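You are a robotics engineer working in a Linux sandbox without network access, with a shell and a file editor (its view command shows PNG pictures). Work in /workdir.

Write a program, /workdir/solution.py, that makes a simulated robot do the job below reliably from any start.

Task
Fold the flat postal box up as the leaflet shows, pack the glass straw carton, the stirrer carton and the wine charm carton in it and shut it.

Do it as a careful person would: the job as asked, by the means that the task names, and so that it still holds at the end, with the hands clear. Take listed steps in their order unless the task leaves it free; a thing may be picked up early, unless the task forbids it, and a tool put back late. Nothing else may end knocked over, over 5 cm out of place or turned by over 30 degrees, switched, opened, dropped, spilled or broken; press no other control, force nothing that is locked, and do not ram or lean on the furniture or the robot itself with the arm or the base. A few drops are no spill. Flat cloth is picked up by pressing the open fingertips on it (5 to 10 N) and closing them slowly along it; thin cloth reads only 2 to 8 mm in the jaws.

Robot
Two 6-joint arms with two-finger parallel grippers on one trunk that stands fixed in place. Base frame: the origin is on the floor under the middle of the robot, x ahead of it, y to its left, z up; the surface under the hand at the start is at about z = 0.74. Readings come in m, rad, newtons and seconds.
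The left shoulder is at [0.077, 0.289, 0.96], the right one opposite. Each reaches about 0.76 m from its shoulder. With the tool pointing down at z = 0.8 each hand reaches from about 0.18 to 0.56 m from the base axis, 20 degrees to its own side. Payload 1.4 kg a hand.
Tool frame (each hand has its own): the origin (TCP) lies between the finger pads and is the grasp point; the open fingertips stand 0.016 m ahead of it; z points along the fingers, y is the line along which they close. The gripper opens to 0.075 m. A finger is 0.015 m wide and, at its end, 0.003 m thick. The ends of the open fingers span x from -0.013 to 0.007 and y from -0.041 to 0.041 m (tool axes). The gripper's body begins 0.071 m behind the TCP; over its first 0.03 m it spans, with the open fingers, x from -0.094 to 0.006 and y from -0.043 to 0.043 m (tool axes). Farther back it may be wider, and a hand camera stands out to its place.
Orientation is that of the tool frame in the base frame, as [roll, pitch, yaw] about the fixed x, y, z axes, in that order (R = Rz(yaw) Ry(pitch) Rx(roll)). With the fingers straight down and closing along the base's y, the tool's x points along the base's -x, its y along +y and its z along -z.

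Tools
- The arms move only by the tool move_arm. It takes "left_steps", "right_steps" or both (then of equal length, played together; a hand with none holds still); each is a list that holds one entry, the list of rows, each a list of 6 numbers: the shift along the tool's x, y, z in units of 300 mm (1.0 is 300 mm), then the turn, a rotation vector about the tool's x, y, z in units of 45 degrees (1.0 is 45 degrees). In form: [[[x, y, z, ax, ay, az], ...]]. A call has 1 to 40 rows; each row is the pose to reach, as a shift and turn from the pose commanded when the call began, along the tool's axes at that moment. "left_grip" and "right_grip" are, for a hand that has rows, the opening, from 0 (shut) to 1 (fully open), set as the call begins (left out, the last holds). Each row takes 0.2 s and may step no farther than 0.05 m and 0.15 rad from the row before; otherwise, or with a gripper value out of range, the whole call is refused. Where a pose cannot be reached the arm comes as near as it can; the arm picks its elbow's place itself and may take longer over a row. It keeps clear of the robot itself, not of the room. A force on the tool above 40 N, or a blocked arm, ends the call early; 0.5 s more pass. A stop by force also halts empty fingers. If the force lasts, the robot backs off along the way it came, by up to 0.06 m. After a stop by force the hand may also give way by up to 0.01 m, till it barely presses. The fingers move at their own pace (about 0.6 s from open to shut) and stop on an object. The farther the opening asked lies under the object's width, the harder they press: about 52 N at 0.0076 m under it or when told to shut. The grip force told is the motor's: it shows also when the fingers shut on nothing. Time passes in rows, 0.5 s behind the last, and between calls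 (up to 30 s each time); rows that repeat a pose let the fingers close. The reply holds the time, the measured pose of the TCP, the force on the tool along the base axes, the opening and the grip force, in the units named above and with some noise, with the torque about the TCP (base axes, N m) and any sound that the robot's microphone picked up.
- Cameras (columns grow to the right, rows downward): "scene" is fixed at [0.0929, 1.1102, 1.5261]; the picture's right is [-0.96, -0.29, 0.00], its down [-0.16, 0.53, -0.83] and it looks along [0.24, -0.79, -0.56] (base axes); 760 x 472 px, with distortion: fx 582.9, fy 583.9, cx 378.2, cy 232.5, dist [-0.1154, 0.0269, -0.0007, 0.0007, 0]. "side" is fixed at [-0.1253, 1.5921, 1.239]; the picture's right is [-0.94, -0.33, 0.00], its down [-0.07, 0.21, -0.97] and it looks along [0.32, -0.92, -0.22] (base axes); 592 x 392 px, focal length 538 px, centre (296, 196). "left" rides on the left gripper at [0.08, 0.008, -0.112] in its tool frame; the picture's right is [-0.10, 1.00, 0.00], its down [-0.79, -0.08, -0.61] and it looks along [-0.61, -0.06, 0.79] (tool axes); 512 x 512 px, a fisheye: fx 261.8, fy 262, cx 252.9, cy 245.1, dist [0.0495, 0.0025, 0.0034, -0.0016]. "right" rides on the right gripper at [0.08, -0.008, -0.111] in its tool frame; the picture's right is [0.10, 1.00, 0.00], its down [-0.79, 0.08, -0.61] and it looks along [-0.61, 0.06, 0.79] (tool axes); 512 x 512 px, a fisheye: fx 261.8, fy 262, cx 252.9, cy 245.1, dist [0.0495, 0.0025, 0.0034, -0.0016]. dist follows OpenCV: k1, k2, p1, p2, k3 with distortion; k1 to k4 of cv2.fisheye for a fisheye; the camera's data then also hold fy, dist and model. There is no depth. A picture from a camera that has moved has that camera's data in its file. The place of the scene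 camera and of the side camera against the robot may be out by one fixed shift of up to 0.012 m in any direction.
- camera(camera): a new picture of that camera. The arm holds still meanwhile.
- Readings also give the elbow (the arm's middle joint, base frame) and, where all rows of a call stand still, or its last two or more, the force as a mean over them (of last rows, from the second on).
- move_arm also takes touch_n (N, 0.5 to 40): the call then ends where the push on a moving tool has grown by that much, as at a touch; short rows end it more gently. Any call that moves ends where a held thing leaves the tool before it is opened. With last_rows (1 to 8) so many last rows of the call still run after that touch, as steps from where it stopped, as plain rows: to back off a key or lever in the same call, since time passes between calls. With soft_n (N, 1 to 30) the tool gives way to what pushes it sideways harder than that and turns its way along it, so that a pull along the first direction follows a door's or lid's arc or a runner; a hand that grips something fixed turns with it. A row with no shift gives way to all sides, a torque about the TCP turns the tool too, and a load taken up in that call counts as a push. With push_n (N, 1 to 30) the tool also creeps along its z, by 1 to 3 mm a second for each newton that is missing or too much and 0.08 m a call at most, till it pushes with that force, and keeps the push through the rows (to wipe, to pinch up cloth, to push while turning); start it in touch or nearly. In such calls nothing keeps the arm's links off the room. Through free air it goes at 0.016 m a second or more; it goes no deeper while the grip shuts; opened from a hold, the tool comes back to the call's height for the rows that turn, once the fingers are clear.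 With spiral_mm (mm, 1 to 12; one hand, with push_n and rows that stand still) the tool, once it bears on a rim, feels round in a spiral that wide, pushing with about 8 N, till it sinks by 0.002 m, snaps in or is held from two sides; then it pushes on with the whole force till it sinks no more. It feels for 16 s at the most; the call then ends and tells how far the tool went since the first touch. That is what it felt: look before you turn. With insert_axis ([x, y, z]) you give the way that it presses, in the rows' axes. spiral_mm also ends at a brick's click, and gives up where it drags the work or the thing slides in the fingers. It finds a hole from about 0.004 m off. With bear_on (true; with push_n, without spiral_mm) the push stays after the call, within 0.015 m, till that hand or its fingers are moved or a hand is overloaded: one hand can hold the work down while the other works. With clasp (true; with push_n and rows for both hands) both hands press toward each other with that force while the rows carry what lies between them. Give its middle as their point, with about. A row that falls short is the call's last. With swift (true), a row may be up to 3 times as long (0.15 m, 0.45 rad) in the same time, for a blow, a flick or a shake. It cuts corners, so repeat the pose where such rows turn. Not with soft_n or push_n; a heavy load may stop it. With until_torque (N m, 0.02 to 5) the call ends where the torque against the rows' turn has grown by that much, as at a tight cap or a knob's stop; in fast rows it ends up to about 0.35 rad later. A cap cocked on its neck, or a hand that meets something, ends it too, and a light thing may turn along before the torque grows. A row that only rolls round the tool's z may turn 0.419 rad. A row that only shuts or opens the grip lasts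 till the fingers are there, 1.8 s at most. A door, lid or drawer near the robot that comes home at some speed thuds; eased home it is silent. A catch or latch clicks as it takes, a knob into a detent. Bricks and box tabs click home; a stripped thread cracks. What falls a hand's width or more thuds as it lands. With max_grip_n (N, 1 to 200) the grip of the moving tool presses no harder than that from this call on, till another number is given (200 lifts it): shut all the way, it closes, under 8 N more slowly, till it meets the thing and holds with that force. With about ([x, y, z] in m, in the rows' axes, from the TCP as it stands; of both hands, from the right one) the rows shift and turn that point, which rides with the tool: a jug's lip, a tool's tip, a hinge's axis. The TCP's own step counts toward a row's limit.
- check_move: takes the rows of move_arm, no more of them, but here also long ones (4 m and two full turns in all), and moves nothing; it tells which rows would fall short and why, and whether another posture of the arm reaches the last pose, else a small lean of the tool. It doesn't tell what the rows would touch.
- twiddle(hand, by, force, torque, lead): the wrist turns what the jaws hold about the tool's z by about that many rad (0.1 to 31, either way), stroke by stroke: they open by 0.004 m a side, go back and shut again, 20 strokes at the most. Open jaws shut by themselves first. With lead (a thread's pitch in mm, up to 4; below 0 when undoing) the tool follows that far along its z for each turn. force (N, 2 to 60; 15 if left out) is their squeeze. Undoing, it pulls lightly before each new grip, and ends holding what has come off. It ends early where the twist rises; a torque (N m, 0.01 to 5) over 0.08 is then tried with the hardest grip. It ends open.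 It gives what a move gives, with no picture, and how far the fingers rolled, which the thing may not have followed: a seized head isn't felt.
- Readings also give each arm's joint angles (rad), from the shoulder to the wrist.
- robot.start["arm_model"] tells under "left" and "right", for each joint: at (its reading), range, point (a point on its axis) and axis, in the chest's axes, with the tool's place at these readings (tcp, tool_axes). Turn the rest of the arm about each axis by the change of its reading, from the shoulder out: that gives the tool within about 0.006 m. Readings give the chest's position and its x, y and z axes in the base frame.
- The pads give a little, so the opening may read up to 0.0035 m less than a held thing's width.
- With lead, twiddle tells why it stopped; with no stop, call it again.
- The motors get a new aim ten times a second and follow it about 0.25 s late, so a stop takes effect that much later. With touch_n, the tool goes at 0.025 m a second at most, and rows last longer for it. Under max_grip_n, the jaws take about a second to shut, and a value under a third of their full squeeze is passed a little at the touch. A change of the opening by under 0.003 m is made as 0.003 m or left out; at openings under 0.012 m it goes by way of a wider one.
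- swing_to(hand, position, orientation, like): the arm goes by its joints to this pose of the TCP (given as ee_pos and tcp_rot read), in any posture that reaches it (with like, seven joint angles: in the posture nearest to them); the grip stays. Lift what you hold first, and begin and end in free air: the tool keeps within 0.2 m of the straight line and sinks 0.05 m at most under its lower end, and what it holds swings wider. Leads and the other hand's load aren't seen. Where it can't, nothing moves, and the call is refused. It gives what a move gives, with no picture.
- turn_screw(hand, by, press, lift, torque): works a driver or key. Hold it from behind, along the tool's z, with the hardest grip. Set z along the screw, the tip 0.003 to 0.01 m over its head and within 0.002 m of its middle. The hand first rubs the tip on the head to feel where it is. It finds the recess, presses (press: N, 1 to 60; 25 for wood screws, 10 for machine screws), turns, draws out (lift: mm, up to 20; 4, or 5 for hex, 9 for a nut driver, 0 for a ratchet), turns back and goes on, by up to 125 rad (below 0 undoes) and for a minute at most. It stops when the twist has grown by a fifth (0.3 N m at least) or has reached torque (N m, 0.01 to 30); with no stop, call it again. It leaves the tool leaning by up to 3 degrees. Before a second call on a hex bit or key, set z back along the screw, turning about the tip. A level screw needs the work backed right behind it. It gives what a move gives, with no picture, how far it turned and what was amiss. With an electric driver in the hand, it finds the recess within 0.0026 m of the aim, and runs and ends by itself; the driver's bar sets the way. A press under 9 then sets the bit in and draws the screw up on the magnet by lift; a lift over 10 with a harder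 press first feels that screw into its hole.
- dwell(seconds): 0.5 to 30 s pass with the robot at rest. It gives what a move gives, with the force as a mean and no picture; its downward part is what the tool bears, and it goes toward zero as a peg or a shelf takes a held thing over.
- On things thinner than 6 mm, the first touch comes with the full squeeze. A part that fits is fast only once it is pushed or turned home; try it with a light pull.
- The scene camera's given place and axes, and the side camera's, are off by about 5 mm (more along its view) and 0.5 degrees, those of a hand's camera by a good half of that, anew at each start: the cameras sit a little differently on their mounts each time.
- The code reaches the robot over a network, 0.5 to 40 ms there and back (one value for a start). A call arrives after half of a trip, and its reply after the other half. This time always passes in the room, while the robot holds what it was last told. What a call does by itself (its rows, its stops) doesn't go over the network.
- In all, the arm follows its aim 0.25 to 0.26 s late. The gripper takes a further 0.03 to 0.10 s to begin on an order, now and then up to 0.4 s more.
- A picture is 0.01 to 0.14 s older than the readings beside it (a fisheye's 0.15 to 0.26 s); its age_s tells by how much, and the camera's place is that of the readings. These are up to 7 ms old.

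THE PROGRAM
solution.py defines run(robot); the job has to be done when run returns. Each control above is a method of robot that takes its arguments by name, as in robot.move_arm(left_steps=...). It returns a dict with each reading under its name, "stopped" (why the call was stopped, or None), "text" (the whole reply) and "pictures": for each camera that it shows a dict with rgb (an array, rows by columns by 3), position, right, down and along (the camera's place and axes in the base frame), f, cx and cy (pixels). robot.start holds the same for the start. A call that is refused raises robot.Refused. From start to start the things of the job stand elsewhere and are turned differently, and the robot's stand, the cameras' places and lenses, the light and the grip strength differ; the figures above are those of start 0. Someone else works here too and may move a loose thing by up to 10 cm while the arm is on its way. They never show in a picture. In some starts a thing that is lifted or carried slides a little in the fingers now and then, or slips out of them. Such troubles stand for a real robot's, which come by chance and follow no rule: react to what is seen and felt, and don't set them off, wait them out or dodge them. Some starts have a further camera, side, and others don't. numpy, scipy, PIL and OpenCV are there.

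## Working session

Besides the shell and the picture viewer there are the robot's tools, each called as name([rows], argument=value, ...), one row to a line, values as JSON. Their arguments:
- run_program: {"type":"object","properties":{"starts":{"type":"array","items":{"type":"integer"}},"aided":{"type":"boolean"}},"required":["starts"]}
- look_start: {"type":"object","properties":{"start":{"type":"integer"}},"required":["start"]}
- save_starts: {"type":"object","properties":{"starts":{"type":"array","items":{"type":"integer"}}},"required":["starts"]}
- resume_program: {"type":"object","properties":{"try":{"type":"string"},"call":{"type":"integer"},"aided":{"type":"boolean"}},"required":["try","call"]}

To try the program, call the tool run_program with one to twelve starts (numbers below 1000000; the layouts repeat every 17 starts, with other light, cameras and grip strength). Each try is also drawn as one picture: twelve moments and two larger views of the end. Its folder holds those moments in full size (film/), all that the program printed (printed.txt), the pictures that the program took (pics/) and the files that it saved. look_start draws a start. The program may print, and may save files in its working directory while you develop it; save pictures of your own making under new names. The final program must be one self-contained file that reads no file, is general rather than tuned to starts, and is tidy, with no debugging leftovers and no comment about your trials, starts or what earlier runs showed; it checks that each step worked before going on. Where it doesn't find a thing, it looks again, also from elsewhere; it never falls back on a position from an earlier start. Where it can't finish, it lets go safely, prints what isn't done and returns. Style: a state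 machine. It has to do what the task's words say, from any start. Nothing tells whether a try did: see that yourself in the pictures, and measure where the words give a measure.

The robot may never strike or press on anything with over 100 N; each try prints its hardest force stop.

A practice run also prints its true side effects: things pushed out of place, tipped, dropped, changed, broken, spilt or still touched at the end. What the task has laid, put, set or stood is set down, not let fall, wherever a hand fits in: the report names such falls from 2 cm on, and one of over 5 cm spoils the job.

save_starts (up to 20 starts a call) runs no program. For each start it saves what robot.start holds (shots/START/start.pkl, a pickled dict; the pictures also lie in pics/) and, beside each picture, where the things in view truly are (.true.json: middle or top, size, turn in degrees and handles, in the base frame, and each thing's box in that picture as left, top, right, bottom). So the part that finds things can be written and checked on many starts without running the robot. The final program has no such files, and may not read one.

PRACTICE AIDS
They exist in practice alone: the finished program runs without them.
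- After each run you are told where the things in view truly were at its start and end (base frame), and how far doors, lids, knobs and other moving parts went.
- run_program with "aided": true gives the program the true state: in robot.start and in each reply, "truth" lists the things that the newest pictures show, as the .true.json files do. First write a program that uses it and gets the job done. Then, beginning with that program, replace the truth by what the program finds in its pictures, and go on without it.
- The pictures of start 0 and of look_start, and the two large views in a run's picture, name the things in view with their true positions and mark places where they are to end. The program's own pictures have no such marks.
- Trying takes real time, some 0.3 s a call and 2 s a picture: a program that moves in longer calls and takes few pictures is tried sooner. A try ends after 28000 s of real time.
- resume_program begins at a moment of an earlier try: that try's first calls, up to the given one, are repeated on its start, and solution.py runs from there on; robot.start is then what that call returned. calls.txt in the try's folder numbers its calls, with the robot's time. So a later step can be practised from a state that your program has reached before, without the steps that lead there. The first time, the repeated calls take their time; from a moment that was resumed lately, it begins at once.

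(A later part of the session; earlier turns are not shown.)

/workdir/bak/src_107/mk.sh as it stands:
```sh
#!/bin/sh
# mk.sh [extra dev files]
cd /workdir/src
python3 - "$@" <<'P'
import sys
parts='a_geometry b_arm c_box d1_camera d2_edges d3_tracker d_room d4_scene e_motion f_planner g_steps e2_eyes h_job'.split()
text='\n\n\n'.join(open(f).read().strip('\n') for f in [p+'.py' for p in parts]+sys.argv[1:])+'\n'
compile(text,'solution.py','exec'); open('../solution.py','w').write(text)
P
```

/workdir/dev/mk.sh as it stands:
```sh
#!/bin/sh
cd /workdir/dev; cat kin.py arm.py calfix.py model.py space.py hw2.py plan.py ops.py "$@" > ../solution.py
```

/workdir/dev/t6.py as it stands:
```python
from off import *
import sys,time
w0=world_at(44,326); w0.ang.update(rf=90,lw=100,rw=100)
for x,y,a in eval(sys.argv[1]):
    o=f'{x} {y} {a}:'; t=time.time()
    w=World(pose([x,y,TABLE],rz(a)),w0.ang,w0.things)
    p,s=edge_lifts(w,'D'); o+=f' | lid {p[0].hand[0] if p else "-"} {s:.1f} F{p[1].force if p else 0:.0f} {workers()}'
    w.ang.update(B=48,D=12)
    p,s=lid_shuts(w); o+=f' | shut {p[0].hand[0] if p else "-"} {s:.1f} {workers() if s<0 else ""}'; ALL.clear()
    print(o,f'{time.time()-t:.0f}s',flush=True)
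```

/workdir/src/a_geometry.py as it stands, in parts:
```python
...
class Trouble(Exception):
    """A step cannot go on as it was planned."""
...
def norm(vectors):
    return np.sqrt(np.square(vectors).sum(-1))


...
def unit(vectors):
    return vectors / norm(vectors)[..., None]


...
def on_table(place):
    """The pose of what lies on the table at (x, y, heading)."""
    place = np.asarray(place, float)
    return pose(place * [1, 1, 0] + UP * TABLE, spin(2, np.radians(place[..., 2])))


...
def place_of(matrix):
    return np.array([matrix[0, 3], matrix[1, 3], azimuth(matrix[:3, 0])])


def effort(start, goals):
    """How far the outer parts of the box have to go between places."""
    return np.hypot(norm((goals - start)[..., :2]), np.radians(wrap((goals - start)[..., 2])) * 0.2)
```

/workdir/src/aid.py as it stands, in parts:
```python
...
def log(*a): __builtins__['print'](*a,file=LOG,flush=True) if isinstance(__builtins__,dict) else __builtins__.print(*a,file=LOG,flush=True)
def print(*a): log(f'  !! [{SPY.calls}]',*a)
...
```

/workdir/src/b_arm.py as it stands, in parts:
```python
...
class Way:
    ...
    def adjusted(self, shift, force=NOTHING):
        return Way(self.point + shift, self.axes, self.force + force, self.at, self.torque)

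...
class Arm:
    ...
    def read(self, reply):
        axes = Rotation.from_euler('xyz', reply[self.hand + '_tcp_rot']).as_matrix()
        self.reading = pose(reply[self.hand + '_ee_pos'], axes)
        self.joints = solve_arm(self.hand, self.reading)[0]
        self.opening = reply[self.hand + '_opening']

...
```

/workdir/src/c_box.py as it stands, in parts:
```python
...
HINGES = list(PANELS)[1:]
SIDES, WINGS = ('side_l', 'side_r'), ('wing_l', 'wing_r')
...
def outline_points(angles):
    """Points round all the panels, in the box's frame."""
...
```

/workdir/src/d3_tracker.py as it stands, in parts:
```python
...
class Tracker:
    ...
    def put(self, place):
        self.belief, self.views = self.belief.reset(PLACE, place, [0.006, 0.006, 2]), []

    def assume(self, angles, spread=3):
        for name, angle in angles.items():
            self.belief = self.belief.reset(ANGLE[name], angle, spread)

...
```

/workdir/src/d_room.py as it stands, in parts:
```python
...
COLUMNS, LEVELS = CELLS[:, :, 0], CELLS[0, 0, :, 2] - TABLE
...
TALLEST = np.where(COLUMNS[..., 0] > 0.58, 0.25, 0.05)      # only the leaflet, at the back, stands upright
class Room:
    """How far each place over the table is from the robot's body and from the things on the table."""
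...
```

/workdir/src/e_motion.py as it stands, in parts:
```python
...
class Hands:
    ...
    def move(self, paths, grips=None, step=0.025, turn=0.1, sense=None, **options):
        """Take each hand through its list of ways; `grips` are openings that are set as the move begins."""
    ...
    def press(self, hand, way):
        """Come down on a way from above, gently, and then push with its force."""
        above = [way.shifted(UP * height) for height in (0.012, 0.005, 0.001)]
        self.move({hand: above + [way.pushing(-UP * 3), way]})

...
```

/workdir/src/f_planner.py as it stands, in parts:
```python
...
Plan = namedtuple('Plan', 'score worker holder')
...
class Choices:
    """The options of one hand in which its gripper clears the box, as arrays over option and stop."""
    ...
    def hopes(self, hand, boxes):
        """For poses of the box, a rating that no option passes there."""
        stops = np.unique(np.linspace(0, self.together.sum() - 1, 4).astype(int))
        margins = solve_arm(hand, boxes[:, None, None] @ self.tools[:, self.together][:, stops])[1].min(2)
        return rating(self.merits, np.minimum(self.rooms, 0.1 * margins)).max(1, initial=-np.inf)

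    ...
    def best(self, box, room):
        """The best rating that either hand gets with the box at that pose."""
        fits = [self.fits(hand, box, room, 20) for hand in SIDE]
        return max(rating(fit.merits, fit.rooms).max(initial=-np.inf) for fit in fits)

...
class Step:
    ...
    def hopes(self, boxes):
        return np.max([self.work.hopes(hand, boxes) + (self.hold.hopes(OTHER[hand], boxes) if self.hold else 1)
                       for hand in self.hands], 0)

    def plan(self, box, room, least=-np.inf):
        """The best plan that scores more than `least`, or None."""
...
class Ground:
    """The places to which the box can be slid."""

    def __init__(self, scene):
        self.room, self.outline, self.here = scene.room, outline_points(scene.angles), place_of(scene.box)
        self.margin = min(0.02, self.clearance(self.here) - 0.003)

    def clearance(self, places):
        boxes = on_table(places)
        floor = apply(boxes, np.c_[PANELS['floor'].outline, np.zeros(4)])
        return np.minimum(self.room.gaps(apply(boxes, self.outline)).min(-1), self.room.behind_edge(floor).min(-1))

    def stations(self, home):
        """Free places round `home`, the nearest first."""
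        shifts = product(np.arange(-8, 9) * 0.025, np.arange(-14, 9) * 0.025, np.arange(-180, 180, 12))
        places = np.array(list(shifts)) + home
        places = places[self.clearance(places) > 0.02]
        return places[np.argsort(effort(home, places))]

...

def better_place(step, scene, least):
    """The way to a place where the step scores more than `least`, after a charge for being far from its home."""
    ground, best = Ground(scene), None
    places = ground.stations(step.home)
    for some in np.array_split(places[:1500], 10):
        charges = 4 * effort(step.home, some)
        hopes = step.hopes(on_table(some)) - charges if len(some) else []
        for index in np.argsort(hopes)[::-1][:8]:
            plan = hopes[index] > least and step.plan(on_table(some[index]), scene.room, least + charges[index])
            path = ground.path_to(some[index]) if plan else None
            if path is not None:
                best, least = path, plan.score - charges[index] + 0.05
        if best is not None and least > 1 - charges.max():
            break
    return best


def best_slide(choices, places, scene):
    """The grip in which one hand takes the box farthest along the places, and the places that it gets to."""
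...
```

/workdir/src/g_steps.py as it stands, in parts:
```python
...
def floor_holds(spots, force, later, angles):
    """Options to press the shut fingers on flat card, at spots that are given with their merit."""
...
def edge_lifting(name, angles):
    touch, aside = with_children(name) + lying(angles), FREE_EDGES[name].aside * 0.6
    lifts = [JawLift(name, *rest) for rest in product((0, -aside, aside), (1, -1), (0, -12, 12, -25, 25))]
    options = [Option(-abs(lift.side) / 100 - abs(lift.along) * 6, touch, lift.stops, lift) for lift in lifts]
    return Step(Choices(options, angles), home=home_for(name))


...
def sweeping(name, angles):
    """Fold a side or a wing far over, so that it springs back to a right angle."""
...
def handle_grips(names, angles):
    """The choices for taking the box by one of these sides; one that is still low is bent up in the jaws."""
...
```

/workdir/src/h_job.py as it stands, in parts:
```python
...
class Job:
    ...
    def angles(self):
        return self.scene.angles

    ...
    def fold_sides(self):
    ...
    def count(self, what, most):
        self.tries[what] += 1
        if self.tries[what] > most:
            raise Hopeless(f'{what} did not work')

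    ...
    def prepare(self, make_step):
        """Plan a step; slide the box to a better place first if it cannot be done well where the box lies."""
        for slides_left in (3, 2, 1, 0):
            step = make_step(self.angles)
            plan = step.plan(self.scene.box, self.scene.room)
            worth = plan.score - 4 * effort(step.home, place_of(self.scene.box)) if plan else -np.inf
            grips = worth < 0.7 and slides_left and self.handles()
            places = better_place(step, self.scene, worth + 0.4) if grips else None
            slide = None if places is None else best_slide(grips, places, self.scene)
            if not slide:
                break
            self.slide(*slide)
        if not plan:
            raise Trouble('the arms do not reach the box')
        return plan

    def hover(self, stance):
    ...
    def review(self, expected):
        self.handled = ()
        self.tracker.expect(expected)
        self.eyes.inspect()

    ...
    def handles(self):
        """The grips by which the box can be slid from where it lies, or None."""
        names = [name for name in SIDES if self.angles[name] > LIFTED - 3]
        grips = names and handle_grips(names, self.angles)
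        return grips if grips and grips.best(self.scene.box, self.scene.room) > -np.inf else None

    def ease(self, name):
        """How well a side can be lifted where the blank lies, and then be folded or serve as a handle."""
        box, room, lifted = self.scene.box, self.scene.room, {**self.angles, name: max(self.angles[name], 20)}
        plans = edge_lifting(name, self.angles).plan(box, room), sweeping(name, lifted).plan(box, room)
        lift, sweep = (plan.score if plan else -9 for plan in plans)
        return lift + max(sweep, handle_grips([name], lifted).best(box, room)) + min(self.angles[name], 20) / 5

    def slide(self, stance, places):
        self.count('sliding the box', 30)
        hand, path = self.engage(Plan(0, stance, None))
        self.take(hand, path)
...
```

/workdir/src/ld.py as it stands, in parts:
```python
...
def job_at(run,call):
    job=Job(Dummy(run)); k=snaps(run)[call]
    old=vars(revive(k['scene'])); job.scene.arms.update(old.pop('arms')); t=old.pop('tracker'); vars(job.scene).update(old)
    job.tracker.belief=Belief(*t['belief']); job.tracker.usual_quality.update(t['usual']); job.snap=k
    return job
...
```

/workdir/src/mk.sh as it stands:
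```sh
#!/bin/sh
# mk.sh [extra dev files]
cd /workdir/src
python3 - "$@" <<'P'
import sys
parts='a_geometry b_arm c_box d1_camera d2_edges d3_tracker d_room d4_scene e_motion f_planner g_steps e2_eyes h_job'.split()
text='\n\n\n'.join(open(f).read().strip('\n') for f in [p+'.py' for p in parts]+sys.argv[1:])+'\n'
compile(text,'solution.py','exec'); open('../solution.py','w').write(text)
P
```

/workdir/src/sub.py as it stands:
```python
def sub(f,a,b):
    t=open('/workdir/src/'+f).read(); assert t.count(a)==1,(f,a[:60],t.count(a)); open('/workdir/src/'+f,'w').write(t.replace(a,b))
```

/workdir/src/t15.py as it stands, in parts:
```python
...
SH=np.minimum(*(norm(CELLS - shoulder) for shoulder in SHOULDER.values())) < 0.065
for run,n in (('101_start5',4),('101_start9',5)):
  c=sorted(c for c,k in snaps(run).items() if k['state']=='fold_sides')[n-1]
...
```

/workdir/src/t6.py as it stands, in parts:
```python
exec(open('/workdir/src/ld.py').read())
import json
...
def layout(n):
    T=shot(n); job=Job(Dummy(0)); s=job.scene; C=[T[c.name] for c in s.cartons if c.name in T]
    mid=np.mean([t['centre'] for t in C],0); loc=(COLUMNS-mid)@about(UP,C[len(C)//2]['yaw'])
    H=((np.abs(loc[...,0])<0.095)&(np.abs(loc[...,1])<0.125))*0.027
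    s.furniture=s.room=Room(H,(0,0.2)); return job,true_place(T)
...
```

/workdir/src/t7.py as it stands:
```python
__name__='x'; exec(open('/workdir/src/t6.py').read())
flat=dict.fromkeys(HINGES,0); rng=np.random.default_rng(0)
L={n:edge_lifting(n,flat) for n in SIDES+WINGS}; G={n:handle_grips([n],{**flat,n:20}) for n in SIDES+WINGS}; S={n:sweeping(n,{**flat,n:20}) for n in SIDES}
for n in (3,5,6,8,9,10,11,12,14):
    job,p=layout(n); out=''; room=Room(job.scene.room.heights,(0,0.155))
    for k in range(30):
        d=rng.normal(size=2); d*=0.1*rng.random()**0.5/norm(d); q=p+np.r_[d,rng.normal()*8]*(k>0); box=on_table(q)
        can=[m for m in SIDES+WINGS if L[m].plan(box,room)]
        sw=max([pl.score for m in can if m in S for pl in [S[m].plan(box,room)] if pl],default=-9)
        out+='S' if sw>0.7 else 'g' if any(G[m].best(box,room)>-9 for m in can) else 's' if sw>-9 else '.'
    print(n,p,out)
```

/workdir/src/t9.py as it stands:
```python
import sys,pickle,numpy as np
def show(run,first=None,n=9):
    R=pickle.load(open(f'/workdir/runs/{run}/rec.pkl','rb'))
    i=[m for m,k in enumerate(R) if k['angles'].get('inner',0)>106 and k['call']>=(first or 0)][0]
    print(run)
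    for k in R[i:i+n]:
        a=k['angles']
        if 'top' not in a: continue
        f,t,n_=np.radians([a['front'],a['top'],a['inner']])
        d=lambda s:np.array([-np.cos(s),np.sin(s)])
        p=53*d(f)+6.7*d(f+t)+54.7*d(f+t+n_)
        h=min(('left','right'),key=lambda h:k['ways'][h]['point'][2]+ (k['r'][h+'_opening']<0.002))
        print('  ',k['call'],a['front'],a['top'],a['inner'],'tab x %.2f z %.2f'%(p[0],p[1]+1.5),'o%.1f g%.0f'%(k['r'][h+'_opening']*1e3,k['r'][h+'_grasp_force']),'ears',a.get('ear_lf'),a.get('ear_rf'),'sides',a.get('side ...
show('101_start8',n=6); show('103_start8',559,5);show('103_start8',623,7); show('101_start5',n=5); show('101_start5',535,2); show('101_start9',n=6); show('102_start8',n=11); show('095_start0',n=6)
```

```bash
cd /workdir; cat runs/108_start5/log.txt | cut -c1-260; cat runs/108_start11/log.txt | cut -c1-260; grep -n -i "drag" bak/src_096/g_steps.py bak/src_096/h_job.py bak/src_096/x.py dev/t7.py dev/t9.py| head
```

```text
   [8] search True s0.8 r0.7 l0.6 err 1 0 0.4
   [40] calibrate True 13 l1.2 l1.1 r1.0 l1.0 l1.0 r0.9 r0.9 l0.9 r0.9 r0.9 s0.8 r0.7 l0.6 err 0 2 0.3
left 10 0.07 (0.03, 0.0, 0) from [  0.387   0.286 116.   ] to [  0.415   0.287 115.417] rigid [  0.418   0.287 116.   ] hand moved [0.031 0.001 0.001]
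    ->  |  | l1.3 l1.0 err 1 2 0.2
left 16 0.07 (0.0, 0.0, -20) from [  0.415   0.287 115.34 ] to [  0.415   0.287 115.34 ] rigid [ 0.39   0.291 97.083] hand moved [-0.001  0.01   0.001]
    ->  |  | l1.3 l1.1 err 1 2 0.1
left 10 0 (0.0, -0.03, 0) from [  0.415   0.286 115.294] to [  0.417   0.26  115.638] rigid [  0.415   0.254 115.144] hand moved [-0.    -0.032  0.001]
    ->  |  | l1.3 l1.0 err 1 2 0.1
left 16 0.07 (-0.02, 0.03, 15) from [  0.417   0.26  115.638] to [  0.414   0.283 121.219] rigid [  0.416   0.297 130.131] hand moved [-0.017  0.026 -0.   ]
    ->  |  | l1.3 l1.1 err 1 1 0.2
end [96] t=162 cpu=16 
   [8] search True s0.6 l0.6 r0.6 err 1 1 -0.1
   [41] calibrate True 13 r1.1 l1.0 r1.0 l0.9 l0.9 r0.9 l0.8 r0.8 r0.8 l0.7 s0.6 l0.6 r0.6 err 1 -4 -0.1
left 10 0.07 (0.03, 0.0, 0) from [  0.409   0.198 131.017] to [  0.44    0.198 131.241] rigid [  0.44    0.198 130.846] hand moved [0.031 0.    0.001]
    ->  |  | l0.9 l1.0 err 1 -3 -0.0
left 16 0.07 (0.0, 0.0, -20) from [  0.44    0.198 131.27 ] to [  0.44    0.198 131.168] rigid [  0.414   0.178 112.384] hand moved [-0.006 -0.007  0.   ]
    ->  |  | l1.0 l1.0 err 1 -3 -0.0
left 10 0 (0.0, -0.03, 0) from [  0.441   0.199 131.152] to [  0.44    0.18  131.122] rigid [  0.44    0.173 131.332] hand moved [-0.001 -0.026  0.   ]
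    ->  |  | l1.0 l1.0 err 1 -2 0.2
left 16 0.07 (-0.02, 0.03, 15) from [  0.44    0.179 131.122] to [  0.433   0.194 133.278] rigid [  0.441   0.216 145.516] hand moved [-0.012  0.024  0.001]
    ->  |  | l1.0 l1.0 err 0 -3 0.1
end [97] t=167 cpu=16 
bak/src_096/g_steps.py:367:def floor_drags(angles):
bak/src_096/g_steps.py:368:    """The choices for dragging the box with the open fingertips on its floor."""
bak/src_096/h_job.py:238:    def drag(self, places):
bak/src_096/h_job.py:240:        stance, places = best_slide(floor_drags(self.angles), places, self.scene)
bak/src_096/x.py:4:        here=place_of(job.scene.box); t0=true_place(SPY.seen); job.drag(places_between(here,here+d))
dev/t7.py:10:        tau=STIFF*(ik(h,k['cmd'][h])[0]-q); Jp=jac(h,q)[:3]+np.cross(jac(h,q)[3:].T,T[:3,:3]@w.at).T; wt=1/(STIFF*DRAG)
dev/t9.py:17:        A=Jp.T/K[:,None]/DRAG[:,None]; f=np.linalg.lstsq(A,dq/DRAG,rcond=None)[0]; o.append(A@f-dq/DRAG); Fs.append(f)
```

```bash
cd /workdir/src; cat t6.py; cat > t16.py <<'E'
exec(open('/workdir/src/ld.py').read())
flat=dict.fromkeys(HINGES,0)
L={n:edge_lifting(n,flat) for n in SIDES}; G={n:handle_grips([n],{**flat,n:20}) for n in SIDES}; S={n:sweeping(n,{**flat,n:20}) for n in SIDES}
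room=Room(TALLEST*(COLUMNS[...,0]>0.64)+0.03*(COLUMNS[...,1]<-0.1),(0,0.155))
job=job_at('101_start5',106); job.tracker.assume(flat); job.scene.room=room
g=Ground(job.scene)
for h in range(-60,190,15):
    P=np.array([(x,y,h) for x in np.arange(0.25,0.56,0.04) for y in np.arange(0.0,0.42,0.04)]); P=P[g.clearance(P)>0.015]
    out=f'{h} n{len(P)}'
    for n in SIDES:
        hp=S[n].hopes(on_table(P)); best=(-9,0)
        for i in np.argsort(-hp)[:6]:
            p=np.isfinite(hp[i]) and S[n].plan(on_table(P[i]),room)
            if p and p.score>best[0]: best=(p.score,P[i,:2])
        nl=sum(bool(L[n].plan(on_table(p),room)) for p in P); ng=sum(G[n].best(on_table(p),room)>-9 for p in P)
        out+=f' | {n} lifts {nl} handles {ng} sweep {best[0]:.1f} {best[1]}'
    print(out,flush=True)
E
timeout 560 python3 t16.py
```

```text
exec(open('/workdir/src/ld.py').read())
import json
def shot(n):
    T={}
    for f in glob.glob(f'/workdir/shots/{n}/pics/*.true.json'):
        j=json.load(open(f)); T.update({t['name']:t for t in (j if isinstance(j,list) else j['things'])})
    return T
def layout(n):
    T=shot(n); job=Job(Dummy(0)); s=job.scene; C=[T[c.name] for c in s.cartons if c.name in T]
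    mid=np.mean([t['centre'] for t in C],0); loc=(COLUMNS-mid)@about(UP,C[len(C)//2]['yaw'])
    H=((np.abs(loc[...,0])<0.095)&(np.abs(loc[...,1])<0.125))*0.027
    s.furniture=s.room=Room(H,(0,0.2)); return job,true_place(T)
if __name__=='__main__':
  rng=np.random.default_rng(0); flat=dict.fromkeys(HINGES,0)
  L={n:edge_lifting(n,flat) for n in SIDES+WINGS}; G={n:handle_grips([n],{**flat,n:20}) for n in SIDES+WINGS}
  for n in range(17):
    job,p=layout(n); out=''
    for k in range(24):
        d=rng.normal(size=2); d*=0.1*rng.random()**0.5/norm(d); q=p+np.r_[d,rng.normal()*8]*(k>0); box=on_table(q)
        ok=[bool(L[m].plan(box,job.scene.room)) and G[m].best(box,job.scene.room)>-9 for m in SIDES+WINGS]
        out+='S' if ok[0] and ok[1] else 's' if any(ok[:2]) else 'w' if any(ok) else '.'
    print(n,p,out)
-60 n10 | side_l lifts 10 handles 0 sweep 1.5 [0.33 0.24] | side_r lifts 10 handles 0 sweep -9.0 0
-45 n5 | side_l lifts 5 handles 0 sweep 1.6 [0.33 0.24] | side_r lifts 5 handles 0 sweep -9.0 0
-30 n6 | side_l lifts 6 handles 3 sweep 1.8 [0.29 0.2 ] | side_r lifts 6 handles 0 sweep 0.9 [0.29 0.36]
-15 n7 | side_l lifts 7 handles 5 sweep 1.9 [0.29 0.16] | side_r lifts 7 handles 3 sweep 1.6 [0.29 0.24]
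0 n18 | side_l lifts 18 handles 9 sweep 1.9 [0.25 0.08] | side_r lifts 18 handles 12 sweep 1.8 [0.25 0.24]
15 n8 | side_l lifts 8 handles 2 sweep 1.8 [0.29 0.12] | side_r lifts 8 handles 8 sweep 2.0 [0.29 0.16]
30 n8 | side_l lifts 8 handles 0 sweep 1.7 [0.29 0.16] | side_r lifts 8 handles 8 sweep 2.0 [0.29 0.16]
45 n7 | side_l lifts 7 handles 0 sweep 1.4 [0.33 0.16] | side_r lifts 7 handles 7 sweep 1.9 [0.33 0.16]
60 n14 | side_l lifts 14 handles 0 sweep 1.3 [0.37 0.16] | side_r lifts 14 handles 4 sweep 1.5 [0.33 0.16]
75 n28 | side_l lifts 14 handles 0 sweep 0.9 [0.41 0.16] | side_r lifts 28 handles 0 sweep 1.5 [0.29 0.2 ]
90 n40 | side_l lifts 24 handles 0 sweep -9.0 0 | side_r lifts 32 handles 0 sweep 1.6 [0.29 0.16]
105 n28 | side_l lifts 14 handles 0 sweep -9.0 0 | side_r lifts 28 handles 0 sweep 1.6 [0.29 0.16]
120 n21 | side_l lifts 21 handles 0 sweep -9.0 0 | side_r lifts 21 handles 0 sweep 1.7 [0.33 0.16]
135 n21 | side_l lifts 21 handles 6 sweep 1.0 [0.37 0.16] | side_r lifts 21 handles 3 sweep 1.8 [0.33 0.16]
150 n24 | side_l lifts 24 handles 7 sweep -9.0 0 | side_r lifts 24 handles 14 sweep 1.9 [0.29 0.12]
165 n32 | side_l lifts 32 handles 27 sweep 1.6 [0.29 0.24] | side_r lifts 32 handles 24 sweep 2.0 [0.33 0.12]
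180 n45 | side_l lifts 45 handles 36 sweep 1.8 [0.25 0.24] | side_r lifts 45 handles 35 sweep 1.9 [0.25 0.08]
```

```bash
cd /workdir/src; cat > p1.py <<'E'
from sub import sub
sub('f_planner.py','''    """The places to which the box can be slid."""

    def __init__(self, scene):
        self.room, self.outline, self.here = scene.room, outline_points(scene.angles), place_of(scene.box)
        self.margin = min(0.02, self.clearance(self.here) - 0.003)
''','''    """The places to which the box can be slid, with or without turning it."""

    def __init__(self, scene, turning):
        self.room, self.outline, self.here = scene.room, outline_points(scene.angles), place_of(scene.box)
        self.turning, self.margin = turning, min(0.02, self.clearance(self.here) - 0.003)
''')
sub('f_planner.py','''        shifts = product(np.arange(-8, 9) * 0.025, np.arange(-14, 9) * 0.025, np.arange(-180, 180, 12))
        places = np.array(list(shifts)) + home
''','''        turns = np.arange(-180, 180, 12) if self.turning else [self.here[2] - home[2]]
        places = np.array(list(product(np.arange(-8, 9) * 0.025, np.arange(-14, 9) * 0.025, turns))) + home
''')
sub('f_planner.py','''def better_place(step, scene, least):
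    """The way to a place where the step scores more than `least`, after a charge for being far from its home."""
    ground, best = Ground(scene), None
    places = ground.stations(step.home)
''','''def better_place(step, ground, least):
    """The way to a place where the step scores more than `least`, after a charge for being far from its home."""
    places, best = ground.stations(step.home), None
''')
sub('f_planner.py','step.plan(on_table(some[index]), scene.room, least + charges[index])','step.plan(on_table(some[index]), ground.room, least + charges[index])')
sub('f_planner.py','''        charges = 4 * effort(step.home, some)
        hopes = step.hopes(on_table(some)) - charges if len(some) else []
''','''        if not len(some):
            break
        charges = 4 * effort(step.home, some)
        hopes = step.hopes(on_table(some)) - charges
''')
sub('h_job.py','''            grips = worth < 0.7 and slides_left and self.handles()
            places = better_place(step, self.scene, worth + 0.4) if grips else None
            slide = None if places is None else best_slide(grips, places, self.scene)
            if not slide:
                break
            self.slide(*slide)
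        if not plan:
            raise Trouble('the arms do not reach the box')
        return plan
''','''            if worth > 0.7 or not slides_left or not self.relocate(step, worth + 0.4):
                break
        if not plan:
            raise Trouble('the arms do not reach the box')
        return plan

    def relocate(self, step, least):
        """Bring the box toward a place where the step is worth at least so much; returns whether there is a way to."""
        grips = self.handles()
        if not grips and self.stage != self.fold_sides:
            return False
        places = better_place(step, Ground(self.scene, turning=bool(grips)), least)
        choices = grips or Choices(floor_holds([((0.05, 0), 0)], 10, {}, self.angles), self.angles)
        slide = None if places is None else best_slide(choices, places, self.scene)
        if slide:
            self.count('sliding the box', 30)
            step = self.slide if grips else self.drag
            step(*slide)
        return bool(slide)
'''.replace("""            step = self.slide if grips else self.drag
            step(*slide)
""","""            move = self.slide if grips else self.drag
            move(*slide)
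"""))
sub('h_job.py','''        """How well a side can be lifted where the blank lies, and then be folded or serve as a handle."""
        box, room, lifted = self.scene.box, self.scene.room, {**self.angles, name: max(self.angles[name], 20)}
        plans = edge_lifting(name, self.angles).plan(box, room), sweeping(name, lifted).plan(box, room)
        lift, sweep = (plan.score if plan else -9 for plan in plans)
        return lift + max(sweep, handle_grips([name], lifted).best(box, room)) + min(self.angles[name], 20) / 5

    def slide(self, stance, places):
        self.count('sliding the box', 30)
''','''        """How well a side can be lifted and folded where the blank lies, and how far it has come."""
        steps = edge_lifting(name, self.angles), sweeping(name, {**self.angles, name: max(self.angles[name], 20)})
        plans = [step.plan(self.scene.box, self.scene.room) for step in steps]
        progress = min(self.angles[name], 20) / 20 - self.tries[f'folding {name}']
        return sum(plan.score if plan else -1 for plan in plans) + progress

    def drag(self, stance, places):
        """Take the blank along by the friction of the fingertips on its floor."""
        hand, path = self.engage(Plan(0, stance, None))
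        way, start = path['hold'][0].way, place_of(self.scene.box)
        shifts = (places - start) * [1, 1, 0]
        self.hands.press(hand, way)
        try:
            self.hands.move({hand: [way.adjusted(shift, 4 * unit(shifts[-1])) for shift in shifts[1:]]}, step=0.008)
        finally:
            self.tracker.put(start + (self.hands[hand].point - way.point) * [1, 1, 0])
        self.hands.lift(hand)
        self.review({})

    def slide(self, stance, places):
        """Take the box along by a side."""
''')
E
python3 p1.py; rm p1.py; cat > t17.py <<'E'
exec(open('/workdir/src/t6.py').read().split("if __name__")[0])
# for each layout (and displaced), simulate the decisions of fold_sides with perfect steps
class Sim(Job):
    def engage(s,plan): raise Done(plan)
    def drag(s,stance,places): s.log.append('drag'); s.tracker.put(places[-1])
    def slide(s,stance,places): s.log.append('slide'); s.tracker.put(places[-1])
class Done(BaseException): pass
rng=np.random.default_rng(int(sys.argv[1]))
for n in map(int,sys.argv[2:]):
  for k in range(3):
    job,p=layout(n); job.__class__=Sim; job.log=[]; job.stage=job.fold_sides
    d=rng.normal(size=2); d*=0.1/norm(d); q=p+np.r_[d,rng.normal()*8]*(k>0); job.tracker.put(q); t0=time.process_time()
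    job.scene.furniture=job.scene.room=Room(np.maximum(job.scene.room.heights,TALLEST*(COLUMNS[...,0]>0.66)),(0,0.155))
    for it in range(9):
        before=dict(job.tries)
        try:
            if job.fold_sides()==job.fold_ears: job.log.append('OK'); break
        except Done as e:
            w=[a for a in job.tries if job.tries[a]!=before.get(a) and 'slid' not in a][0]; job.log.append(f'{w[0]}{w[-1]}{e.args[0].score:.1f}')
            job.tracker.assume({w[-6:]:20 if w[0]=='l' else 90})
        except Trouble as e: job.log.append('!')
    print(n,np.round(q,2),' '.join(job.log),'cpu %.0f'%(time.process_time()-t0),flush=True)
E
(timeout 570 python3 t17.py 0 5 9 11 8 10 12 14 > /tmp/a.txt 2>&1 &); timeout 570 python3 t17.py 1 0 1 2 3 4 6 7 13 15 16; sleep 3; cat /tmp/a.txt
```

```text
0 [ 0.39  0.17 -1.94] lr2.0 fr2.0 ll2.0 fl1.8 OK cpu 5
0 [0.31 0.22 1.63] lr2.0 fr2.0 ll2.0 fl1.7 OK cpu 5
0 [0.33 0.24 0.98] lr2.0 fr2.0 ll2.0 fl1.5 OK cpu 5
1 [  0.35   0.16 -16.3 ] ll2.0 fl1.9 lr2.0 fr1.7 OK cpu 5
1 [  0.25   0.14 -20.16] ll1.8 fl1.8 slide lr2.0 fr1.3 OK cpu 5
1 [  0.45   0.17 -18.64] lr2.0 fr2.0 ll2.0 fl1.4 OK cpu 5
2 [0.45 0.14 0.63] ll2.0 fl1.8 lr1.8 fr1.7 OK cpu 5
2 [0.43 0.24 8.69] lr2.0 fr1.9 ll2.0 fl1.6 OK cpu 5
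2 [ 0.37  0.09 -0.77] ll2.0 fl2.0 lr1.3 fr1.6 OK cpu 5
3 [  0.47   0.35 -10.66] lr2.0 slide fr1.9 ll2.0 slide fl1.6 OK cpu 7
3 [  0.56   0.3  -13.68] lr1.9 slide fr0.9 ll1.8 slide fl1.6 OK cpu 8
3 [ 0.56  0.38 -5.35] drag lr1.9 fr1.9 ll2.0 slide fl1.6 OK cpu 6
4 [ 0.43  0.23 25.98] lr2.0 fr1.8 ll2.0 fl1.7 OK cpu 5
4 [ 0.43  0.13 20.51] ll2.0 fl1.9 lr1.4 fr1.6 OK cpu 5
4 [ 0.42  0.13 25.19] ll2.0 fl1.9 lr1.5 fr1.6 OK cpu 5
6 [ 0.42  0.25 46.72] ll2.0 fl1.6 lr2.0 slide fr1.9 OK cpu 6
6 [ 0.47  0.33 49.29] ll2.0 slide fl1.7 lr2.0 fr1.9 OK cpu 6
6 [ 0.34  0.32 42.71] lr2.0 slide fr2.0 ll1.8 fl1.6 OK cpu 6
7 [ 0.46  0.08 25.84] ll2.0 fl1.9 lr1.2 fr1.4 OK cpu 5
7 [ 0.46 -0.02 23.33] ll1.9 fl2.0 slide lr2.0 fr1.5 OK cpu 5
7 [ 0.48  0.18 17.98] ll2.0 fl1.7 lr1.3 fr1.8 OK cpu 5
13 [ 0.42  0.09 -1.13] ll2.0 fl1.9 lr1.7 fr2.0 OK cpu 5
13 [  0.45   0.18 -14.32] lr2.0 fr2.0 ll2.0 fl1.5 OK cpu 5
13 [ 0.44  0.19 -3.51] lr2.0 fr2.0 ll2.0 fl1.7 OK cpu 5
15 [ 0.4   0.17 -7.39] lr2.0 fr2.0 ll2.0 fl1.8 OK cpu 5
15 [  0.5    0.13 -19.25] lr1.7 fr1.7 ll1.9 fl1.5 OK cpu 5
15 [ 0.38  0.07 -1.19] ll2.0 fl2.0 slide lr2.0 fr1.3 OK cpu 5
16 [ 0.41  0.25 10.86] lr2.0 fr1.6 ll2.0 fl1.4 OK cpu 5
16 [0.49 0.31 5.74] lr1.9 slide fr1.7 ll2.0 fl1.7 OK cpu 6
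16 [ 0.41  0.35 14.61] lr2.0 slide fr1.9 ll1.9 fl1.6 OK cpu 6
5 [  0.39   0.29 116.  ] lr2.0 drag fr1.5 slide ll1.8 fl1.3 OK cpu 6
5 [  0.41   0.19 118.89] lr2.0 drag fr1.6 slide ll1.8 fl1.3 OK cpu 6
5 [  0.47   0.34 110.37] ll2.0 drag fl1.5 slide lr2.0 fr1.3 OK cpu 7
9 [ 0.42  0.16 78.99] ll2.0 drag fl1.5 slide lr2.0 fr1.3 OK cpu 6
9 [ 0.33  0.15 69.02] lr2.0 fr1.4 slide ll1.8 fl1.4 OK cpu 5
9 [ 0.34  0.1  76.46] lr2.0 drag fr1.2 slide ll1.8 fl1.4 OK cpu 6
11 [  0.41   0.2  131.02] ll2.0 fl1.8 slide lr2.0 fr1.3 OK cpu 5
11 [  0.5    0.15 133.83] ll2.0 slide fl2.0 slide lr2.0 fr1.3 OK cpu 7
11 [  0.51   0.21 125.07] ll2.0 slide fl1.9 slide lr2.0 fr1.3 OK cpu 7
8 [ 0.48  0.2  66.88] ll2.0 fl1.7 slide lr2.0 fr1.3 OK cpu 5
8 [ 0.38  0.18 65.6 ] ll2.0 fl1.1 lr1.8 slide fr1.6 OK cpu 7
8 [ 0.58  0.24 69.72] ll1.9 slide fl1.9 lr2.0 fr1.9 OK cpu 6
10 [ 0.48  0.18 62.59] ll2.0 fl1.8 slide lr2.0 fr1.3 OK cpu 5
10 [ 0.56  0.12 74.7 ] ll1.7 fl1.6 slide lr2.0 fr1.3 OK cpu 5
10 [ 0.57  0.23 64.7 ] ll1.9 slide fl1.9 lr2.0 fr1.9 OK cpu 7
12 [ 0.44  0.16 64.87] ll2.0 fl1.6 slide lr2.0 fr1.3 OK cpu 5
12 [ 0.52  0.22 67.73] ll2.0 slide fl1.9 lr2.0 fr1.9 OK cpu 6
12 [ 0.34  0.16 70.12] lr2.0 drag fr1.3 slide ll1.8 fl1.4 OK cpu 6
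14 [ 0.47  0.21 52.06] ll2.0 fl1.7 slide lr2.0 fr1.2 OK cpu 5
14 [ 0.52  0.12 46.76] ll2.0 fl1.8 slide lr2.0 fr1.2 OK cpu 5
14 [ 0.44  0.12 65.97] ll2.0 fl1.7 slide lr2.0 fr1.2 OK cpu 5
```

```bash
cd /workdir/src; : > x.py; ./mk.sh truth.py aid.py; cp -r /workdir/src /workdir/bak/src_109
```

```text
(no output)
```

run_program(starts=[22,20,29,1], aided=true)

```text
start 22: the program ran to its end; ended at 1704 s after 957 calls; force stops 0; side effects: none; picture: runs/109_start22/film.png
truly, at the start (base frame, m): flat postal box middle [0.387, 0.286, 0.741], turned 26.0 degrees; glass straw carton middle [0.244, -0.133, 0.753], turned 90.0 degrees; flat postal box inside top [0.387, 0.287, 0.743], turned 26.0 degrees; stirrer carton middle [0.319, -0.137, 0.753], turned 87.0 degrees; wine charm carton middle [0.392, -0.142, 0.754], turned 84.0 degrees; white order tray middle [0.319, -0.137, 0.746], turned 87.0 degrees; flat postal box left side middle [0.272, 0.229, 0.741], turned to 0.0 degrees (shut 90.0, open 0.0); flat postal box back wall middle [0.342, 0.378, 0.741], turned to -0.0 degrees (shut 90.0, open 0.0); flat postal box left back ear middle [0.227, 0.322, 0.741], turned to 0.0 degrees (shut 90.0, open 0.0); flat postal box front wall middle [0.433, 0.193, 0.741], turned to -0.0 degrees (shut 90.0, open 0.0); flat postal box left front ear middle [0.317, 0.137, 0.741], turned to -0.0 degrees (shut 90.0, open 0.0); flat postal box wall top middle [0.446, 0.166, 0.741], turned to -0.0 degrees (shut 90.0, open 0.0); flat postal box right side middle [0.502, 0.342, 0.741], turned to 0.0 degrees (shut 90.0, open 0.0); flat postal box inner wall middle [0.459, 0.14, 0.741], turned to 0.0 degrees (shut 90.0, open 0.0); flat postal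 box lid middle [0.299, 0.466, 0.741], turned to 0.0 degrees (shut 90.0, open 0.0); flat postal box left lid wing middle [0.192, 0.418, 0.741], turned to 0.0 degrees (shut 90.0, open 0.0)
truly, at the end (base frame, m): flat postal box middle [0.377, 0.147, 0.741], turned -8.0 degrees; glass straw carton middle [0.377, 0.148, 0.752], turned 80.0 degrees; flat postal box inside top [0.377, 0.149, 0.743], turned -8.0 degrees; stirrer carton middle [0.422, 0.142, 0.752], turned 82.0 degrees; wine charm carton middle [0.323, 0.151, 0.753], turned 82.0 degrees; white order tray middle [0.318, -0.137, 0.746], turned 86.0 degrees; flat postal box left back ear middle [0.316, 0.229, 0.768], turned to 92.4 degrees (shut 90.0, open 0.0); flat postal box back wall middle [0.388, 0.224, 0.768], turned to 88.0 degrees (shut 90.0, open 0.0); flat postal box lid middle [0.378, 0.154, 0.792], turned to 93.7 degrees (shut 90.0, open 0.0); flat postal box right back ear middle [0.458, 0.208, 0.767], turned to 92.9 degrees (shut 90.0, open 0.0); flat postal box left lid wing middle [0.286, 0.164, 0.773], turned to 101.7 degrees (shut 90.0, open 0.0); flat postal box left side middle [0.276, 0.161, 0.768], turned to 89.8 degrees (shut 90.0, open 0.0); yellow t-shirt middle [0.579, -0.378, 0.772], its own corners (two of the hem, then the upper outer ends) [[0.575, -0.299, 0.741], [0.583, -0.371, 0.741], [0.481, -0.427, 0.741], [0.656, -0.323, 0.741]], the middle of its top edge [0.557, -0.462, 0.745], 20% lying open; flat postal box right lid wing middle [0.471, 0.138, 0.772], turned to 97.5 degrees (shut 90.0, open 0.0); flat postal box wall top middle [0.367, 0.074, 0.795], turned to 87.2 degrees (shut 90.0, open 0.0); flat postal box right side middle [0.477, 0.133, 0.768], turned to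 91.1 degrees (shut 90.0, open 0.0)
truly, parts that move: flat postal box left side turns from 90 (shut) to 0 (open) degrees: 0 at the start, 0 to 160.5 on the way, 89.8 at the end; flat postal box back wall turns from 90 (shut) to 0 (open) degrees: -0 at the start, -1.7 to 90.6 on the way, 88 at the end; flat postal box left back ear turns from 90 (shut) to 0 (open) degrees: 0 at the start, -71.9 to 160.7 on the way, 92.4 at the end; flat postal box front wall turns from 90 (shut) to 0 (open) degrees: -0 at the start, -4.2 to 90.6 on the way, 89.5 at the end; flat postal box left front ear turns from 90 (shut) to 0 (open) degrees: -0 at the start, -71.6 to 161.1 on the way, 89.6 at the end; flat postal box wall top turns from 90 (shut) to 0 (open) degrees: -0 at the start, -0.4 to 98.5 on the way, 87.2 at the end; flat postal box right side turns from 90 (shut) to 0 (open) degrees: 0 at the start, 0 to 159.4 on the way, 91.1 at the end; flat postal box inner wall turns from 90 (shut) to 0 (open) degrees: 0 at the start, 0 to 109.2 on the way, 92 at the end

start 20: the program ran to its end; ended at 1749 s after 982 calls; force stops 0; side effects: none; picture: runs/109_start20/film.png
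truly, at the start (base frame, m): flat postal box middle [0.467, 0.347, 0.741], turned -101.0 degrees; glass straw carton middle [0.428, 0.005, 0.753], turned 50.0 degrees; flat postal box inside top [0.468, 0.347, 0.743], turned -101.0 degrees; stirrer carton middle [0.483, -0.046, 0.753], turned 47.0 degrees; wine charm carton middle [0.536, -0.097, 0.754], turned 44.0 degrees; flat postal box right front ear middle [0.342, 0.241, 0.741], turned to -0.0 degrees (shut 90.0, open 0.0); flat postal box front wall middle [0.365, 0.366, 0.741], turned to -0.0 degrees (shut 90.0, open 0.0); flat postal box wall top middle [0.336, 0.372, 0.741], turned to -0.0 degrees (shut 90.0, open 0.0); flat postal box right side middle [0.443, 0.221, 0.741], turned to 0.0 degrees (shut 90.0, open 0.0); flat postal box inner wall middle [0.307, 0.377, 0.741], turned to 0.0 degrees (shut 90.0, open 0.0); flat postal box right back ear middle [0.544, 0.202, 0.741], turned to 0.0 degrees (shut 90.0, open 0.0); flat postal box back wall middle [0.568, 0.328, 0.741], turned to -0.0 degrees (shut 90.0, open 0.0); flat postal box left front ear middle [0.39, 0.492, 0.741], turned to -0.0 degrees (shut 90.0, open 0.0); flat postal box left side middle [0.491, 0.473, 0.741], turned to 0.0 degrees (shut 90.0, open 0.0); flat postal box left back ear middle [0.591, 0.454, 0.741], turned to 0.0 degrees (shut 90.0, open 0.0); flat postal box right lid wing middle [0.646, 0.194, 0.741], turned to 0.0 degrees (shut 90.0, open 0.0)
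truly, at the end (base frame, m): flat postal box middle [0.408, 0.206, 0.741], turned -9.0 degrees; glass straw carton middle [0.41, 0.217, 0.752], turned -96.0 degrees; flat postal box inside top [0.408, 0.208, 0.743], turned -9.0 degrees; stirrer carton middle [0.458, 0.202, 0.752], turned 82.0 degrees; wine charm carton middle [0.354, 0.217, 0.753], turned 82.0 degrees; flat postal box left back ear middle [0.347, 0.288, 0.768], turned to 92.5 degrees (shut 90.0, open 0.0); flat postal box back wall middle [0.419, 0.283, 0.768], turned to 87.9 degrees (shut 90.0, open 0.0); flat postal box lid middle [0.409, 0.213, 0.793], turned to 93.0 degrees (shut 90.0, open 0.0); flat postal box left lid wing middle [0.316, 0.224, 0.773], turned to 100.7 degrees (shut 90.0, open 0.0); flat postal box right back ear middle [0.49, 0.267, 0.768], turned to 92.2 degrees (shut 90.0, open 0.0); flat postal box left side middle [0.307, 0.222, 0.768], turned to 89.9 degrees (shut 90.0, open 0.0); flat postal box right lid wing middle [0.503, 0.196, 0.773], turned to 94.3 degrees (shut 90.0, open 0.0); flat postal box wall top middle [0.397, 0.134, 0.795], turned to 86.4 degrees (shut 90.0, open 0.0); white order tray middle [0.483, -0.046, 0.746], turned 47.0 degrees; flat postal box right side middle [0.508, 0.191, 0.768], turned to 89.9 degrees (shut 90.0, open 0.0); flat postal box lid flap middle [0.398, 0.142, 0.77], turned to 86.9 degrees (shut 90.0, open 0.0)
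truly, parts that move: flat postal box right front ear turns from 90 (shut) to 0 (open) degrees: -0 at the start, -76.1 to 160.2 on the way, 89.6 at the end; flat postal box front wall turns from 90 (shut) to 0 (open) degrees: -0 at the start, -2.3 to 90.6 on the way, 89.5 at the end; flat postal box wall top turns from 90 (shut) to 0 (open) degrees: -0 at the start, -0.3 to 98.5 on the way, 86.4 at the end; flat postal box right side turns from 90 (shut) to 0 (open) degrees: 0 at the start, 0 to 160.2 on the way, 89.9 at the end; flat postal box inner wall turns from 90 (shut) to 0 (open) degrees: 0 at the start, 0 to 109.6 on the way, 92.8 at the end; flat postal box right back ear turns from 90 (shut) to 0 (open) degrees: 0 at the start, -76.1 to 161.9 on the way, 92.2 at the end; flat postal box back wall turns from 90 (shut) to 0 (open) degrees: -0 at the start, -1.6 to 90.6 on the way, 87.9 at the end; flat postal box left front ear turns from 90 (shut) to 0 (open) degrees: -0 at the start, -71.1 to 160.7 on the way, 89.6 at the end

start 29: the program ran to its end; ended at 1678 s after 927 calls; force stops 0; side effects: none; picture: runs/109_start29/film.png
truly, at the start (base frame, m): flat postal box middle [0.435, 0.164, 0.741], turned -25.0 degrees; glass straw carton middle [0.494, -0.162, 0.753], turned -45.0 degrees; flat postal box inside top [0.436, 0.165, 0.743], turned -25.0 degrees; stirrer carton middle [0.439, -0.212, 0.753], turned -48.0 degrees; wine charm carton middle [0.385, -0.261, 0.754], turned -51.0 degrees; flat postal box left front ear middle [0.276, 0.125, 0.741], turned to -0.0 degrees (shut 90.0, open 0.0); flat postal box inner wall middle [0.366, 0.017, 0.741], turned to 0.0 degrees (shut 90.0, open 0.0); flat postal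 box wall top middle [0.379, 0.043, 0.741], turned to -0.0 degrees (shut 90.0, open 0.0); flat postal box front wall middle [0.392, 0.07, 0.741], turned to -0.0 degrees (shut 90.0, open 0.0); flat postal box left side middle [0.319, 0.218, 0.741], turned to 0.0 degrees (shut 90.0, open 0.0); white order tray middle [0.439, -0.212, 0.746], turned -48.0 degrees; flat postal box right front ear middle [0.508, 0.017, 0.741], turned to -0.0 degrees (shut 90.0, open 0.0); flat postal box left back ear middle [0.363, 0.311, 0.741], turned to 0.0 degrees (shut 90.0, open 0.0); flat postal box back wall middle [0.479, 0.257, 0.741], turned to -0.0 degrees (shut 90.0, open 0.0); flat postal box right side middle [0.552, 0.109, 0.741], turned to 0.0 degrees (shut 90.0, open 0.0); flat postal box right back ear middle [0.595, 0.202, 0.741], turned to 0.0 degrees (shut 90.0, open 0.0)
truly, at the end (base frame, m): flat postal box middle [0.385, 0.143, 0.741], turned -8.0 degrees; glass straw carton middle [0.383, 0.146, 0.752], turned 82.0 degrees; flat postal box inside top [0.385, 0.145, 0.743], turned -8.0 degrees; stirrer carton middle [0.429, 0.133, 0.752], turned 81.0 degrees; wine charm carton middle [0.329, 0.15, 0.753], turned 81.0 degrees; white order tray middle [0.439, -0.212, 0.746], turned -48.0 degrees; flat postal box left back ear middle [0.324, 0.225, 0.768], turned to 92.0 degrees (shut 90.0, open 0.0); flat postal box back wall middle [0.396, 0.22, 0.768], turned to 87.9 degrees (shut 90.0, open 0.0); flat postal box lid middle [0.386, 0.15, 0.794], turned to 92.6 degrees (shut 90.0, open 0.0); flat postal box right back ear middle [0.466, 0.204, 0.767], turned to 92.9 degrees (shut 90.0, open 0.0); flat postal box left lid wing middle [0.294, 0.16, 0.774], turned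 to 101.8 degrees (shut 90.0, open 0.0); flat postal box left side middle [0.285, 0.158, 0.768], turned to 89.8 degrees (shut 90.0, open 0.0); flat postal box right lid wing middle [0.478, 0.134, 0.774], turned to 100.3 degrees (shut 90.0, open 0.0); flat postal box wall top middle [0.375, 0.071, 0.795], turned to 86.6 degrees (shut 90.0, open 0.0); flat postal box right side middle [0.485, 0.129, 0.768], turned to 91.1 degrees (shut 90.0, open 0.0); flat postal box front wall middle [0.374, 0.067, 0.768], turned to 89.5 degrees (shut 90.0, open 0.0)
truly, parts that move: flat postal box left front ear turns from 90 (shut) to 0 (open) degrees: -0 at the start, -54.4 to 160.1 on the way, 89.6 at the end; flat postal box inner wall turns from 90 (shut) to 0 (open) degrees: 0 at the start, 0 to 107.8 on the way, 92.7 at the end; flat postal box wall top turns from 90 (shut) to 0 (open) degrees: -0 at the start, -0.3 to 98.6 on the way, 86.6 at the end; flat postal box front wall turns from 90 (shut) to 0 (open) degrees: -0 at the start, -1.2 to 90.6 on the way, 89.5 at the end; flat postal box left side turns from 90 (shut) to 0 (open) degrees: 0 at the start, 0 to 155.1 on the way, 89.8 at the end; flat postal box right front ear turns from 90 (shut) to 0 (open) degrees: -0 at the start, -75.3 to 161.1 on the way, 89.6 at the end; flat postal box left back ear turns from 90 (shut) to 0 (open) degrees: 0 at the start, -54.7 to 160.9 on the way, 92 at the end; flat postal box back wall turns from 90 (shut) to 0 (open) degrees: -0 at the start, -3.5 to 90.6 on the way, 87.9 at the end

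start 1: the program ran to its end; ended at 1955 s after 1130 calls; force stops 2, the hardest at 40 N; side effects: none; picture: runs/109_start1/film.png
truly, at the start (base frame, m): flat postal box middle [0.352, 0.164, 0.741], turned -106.0 degrees; glass straw carton middle [0.329, -0.269, 0.753], turned 157.0 degrees; flat postal box inside top [0.354, 0.164, 0.743], turned -106.0 degrees; stirrer carton middle [0.362, -0.202, 0.753], turned 154.0 degrees; wine charm carton middle [0.395, -0.137, 0.754], turned 151.0 degrees; white order tray middle [0.362, -0.202, 0.746], turned 154.0 degrees; flat postal box right side middle [0.316, 0.042, 0.741], turned to 0.0 degrees (shut 90.0, open 0.0); flat postal box right front ear middle [0.218, 0.071, 0.741], turned to -0.0 degrees (shut 90.0, open 0.0); flat postal box right back ear middle [0.414, 0.013, 0.741], turned to 0.0 degrees (shut 90.0, open 0.0); flat postal box front wall middle [0.253, 0.194, 0.741], turned to -0.0 degrees (shut 90.0, open 0.0); flat postal box back wall middle [0.451, 0.135, 0.741], turned to -0.0 degrees (shut 90.0, open 0.0); flat postal box wall top middle [0.225, 0.202, 0.741], turned to -0.0 degrees (shut 90.0, open 0.0); flat postal box inner wall middle [0.196, 0.21, 0.741], turned to -0.0 degrees (shut 90.0, open 0.0); flat postal box right lid wing middle [0.515, -0.006, 0.741], turned to 0.0 degrees (shut 90.0, open 0.0); flat postal box left side middle [0.389, 0.287, 0.741], turned to 0.0 degrees (shut 90.0, open 0.0); flat postal box lid middle [0.545, 0.107, 0.741], turned to 0.0 degrees (shut 90.0, open 0.0)
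truly, at the end (base frame, m): flat postal box middle [0.36, 0.143, 0.741], turned 2.0 degrees; glass straw carton middle [0.356, 0.149, 0.752], turned -88.0 degrees; flat postal box inside top [0.36, 0.145, 0.743], turned 2.0 degrees; stirrer carton middle [0.403, 0.144, 0.752], turned -89.0 degrees; wine charm carton middle [0.304, 0.137, 0.753], turned -88.0 degrees; white order tray middle [0.362, -0.202, 0.746], turned 154.0 degrees; flat postal box back wall middle [0.357, 0.221, 0.768], turned to 87.9 degrees (shut 90.0, open 0.0); flat postal box right back ear middle [0.43, 0.219, 0.768], turned to 91.6 degrees (shut 90.0, open 0.0); flat postal box left back ear middle [0.285, 0.213, 0.768], turned to 91.5 degrees (shut 90.0, open 0.0); flat postal box lid middle [0.36, 0.15, 0.793], turned to 93.3 degrees (shut 90.0, open 0.0); flat postal box right lid wing middle [0.455, 0.151, 0.773], turned to 95.5 degrees (shut 90.0, open 0.0); flat postal box right side middle [0.462, 0.147, 0.768], turned to 90.2 degrees (shut 90.0, open 0.0); flat postal box left lid wing middle [0.267, 0.144, 0.773], turned to 99.2 degrees (shut 90.0, open 0.0); flat postal box wall top middle [0.363, 0.07, 0.795], turned to 85.2 degrees (shut 90.0, open 0.0); flat postal box left side middle [0.259, 0.139, 0.768], turned to 89.9 degrees (shut 90.0, open 0.0); yellow t-shirt middle [0.579, -0.428, 0.772], its own corners (two of the hem, then the upper outer ends) [[0.575, -0.349, 0.741], [0.583, -0.421, 0.741], [0.481, -0.477, 0.741], [0.656, -0.373, 0.741]], the middle of its top edge [0.557, -0.512, 0.745], 20% lying open
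truly, parts that move: flat postal box right side turns from 90 (shut) to 0 (open) degrees: 0 at the start, 0 to 159.1 on the way, 90.2 at the end; flat postal box right front ear turns from 90 (shut) to 0 (open) degrees: -0 at the start, -72.1 to 160.5 on the way, 89.6 at the end; flat postal box right back ear turns from 90 (shut) to 0 (open) degrees: 0 at the start, -72 to 161.5 on the way, 91.6 at the end; flat postal box front wall turns from 90 (shut) to 0 (open) degrees: -0 at the start, -3.3 to 90.6 on the way, 89.5 at the end; flat postal box back wall turns from 90 (shut) to 0 (open) degrees: -0 at the start, -1.6 to 90.6 on the way, 87.9 at the end; flat postal box wall top turns from 90 (shut) to 0 (open) degrees: -0 at the start, -0.3 to 98.8 on the way, 85.2 at the end; flat postal box inner wall turns from 90 (shut) to 0 (open) degrees: -0 at the start, -0.1 to 110.2 on the way, 94 at the end; flat postal box right lid wing turns from 90 (shut) to 0 (open) degrees: 0 at the start, 0 to 162.4 on the way, 95.5 at the end
```

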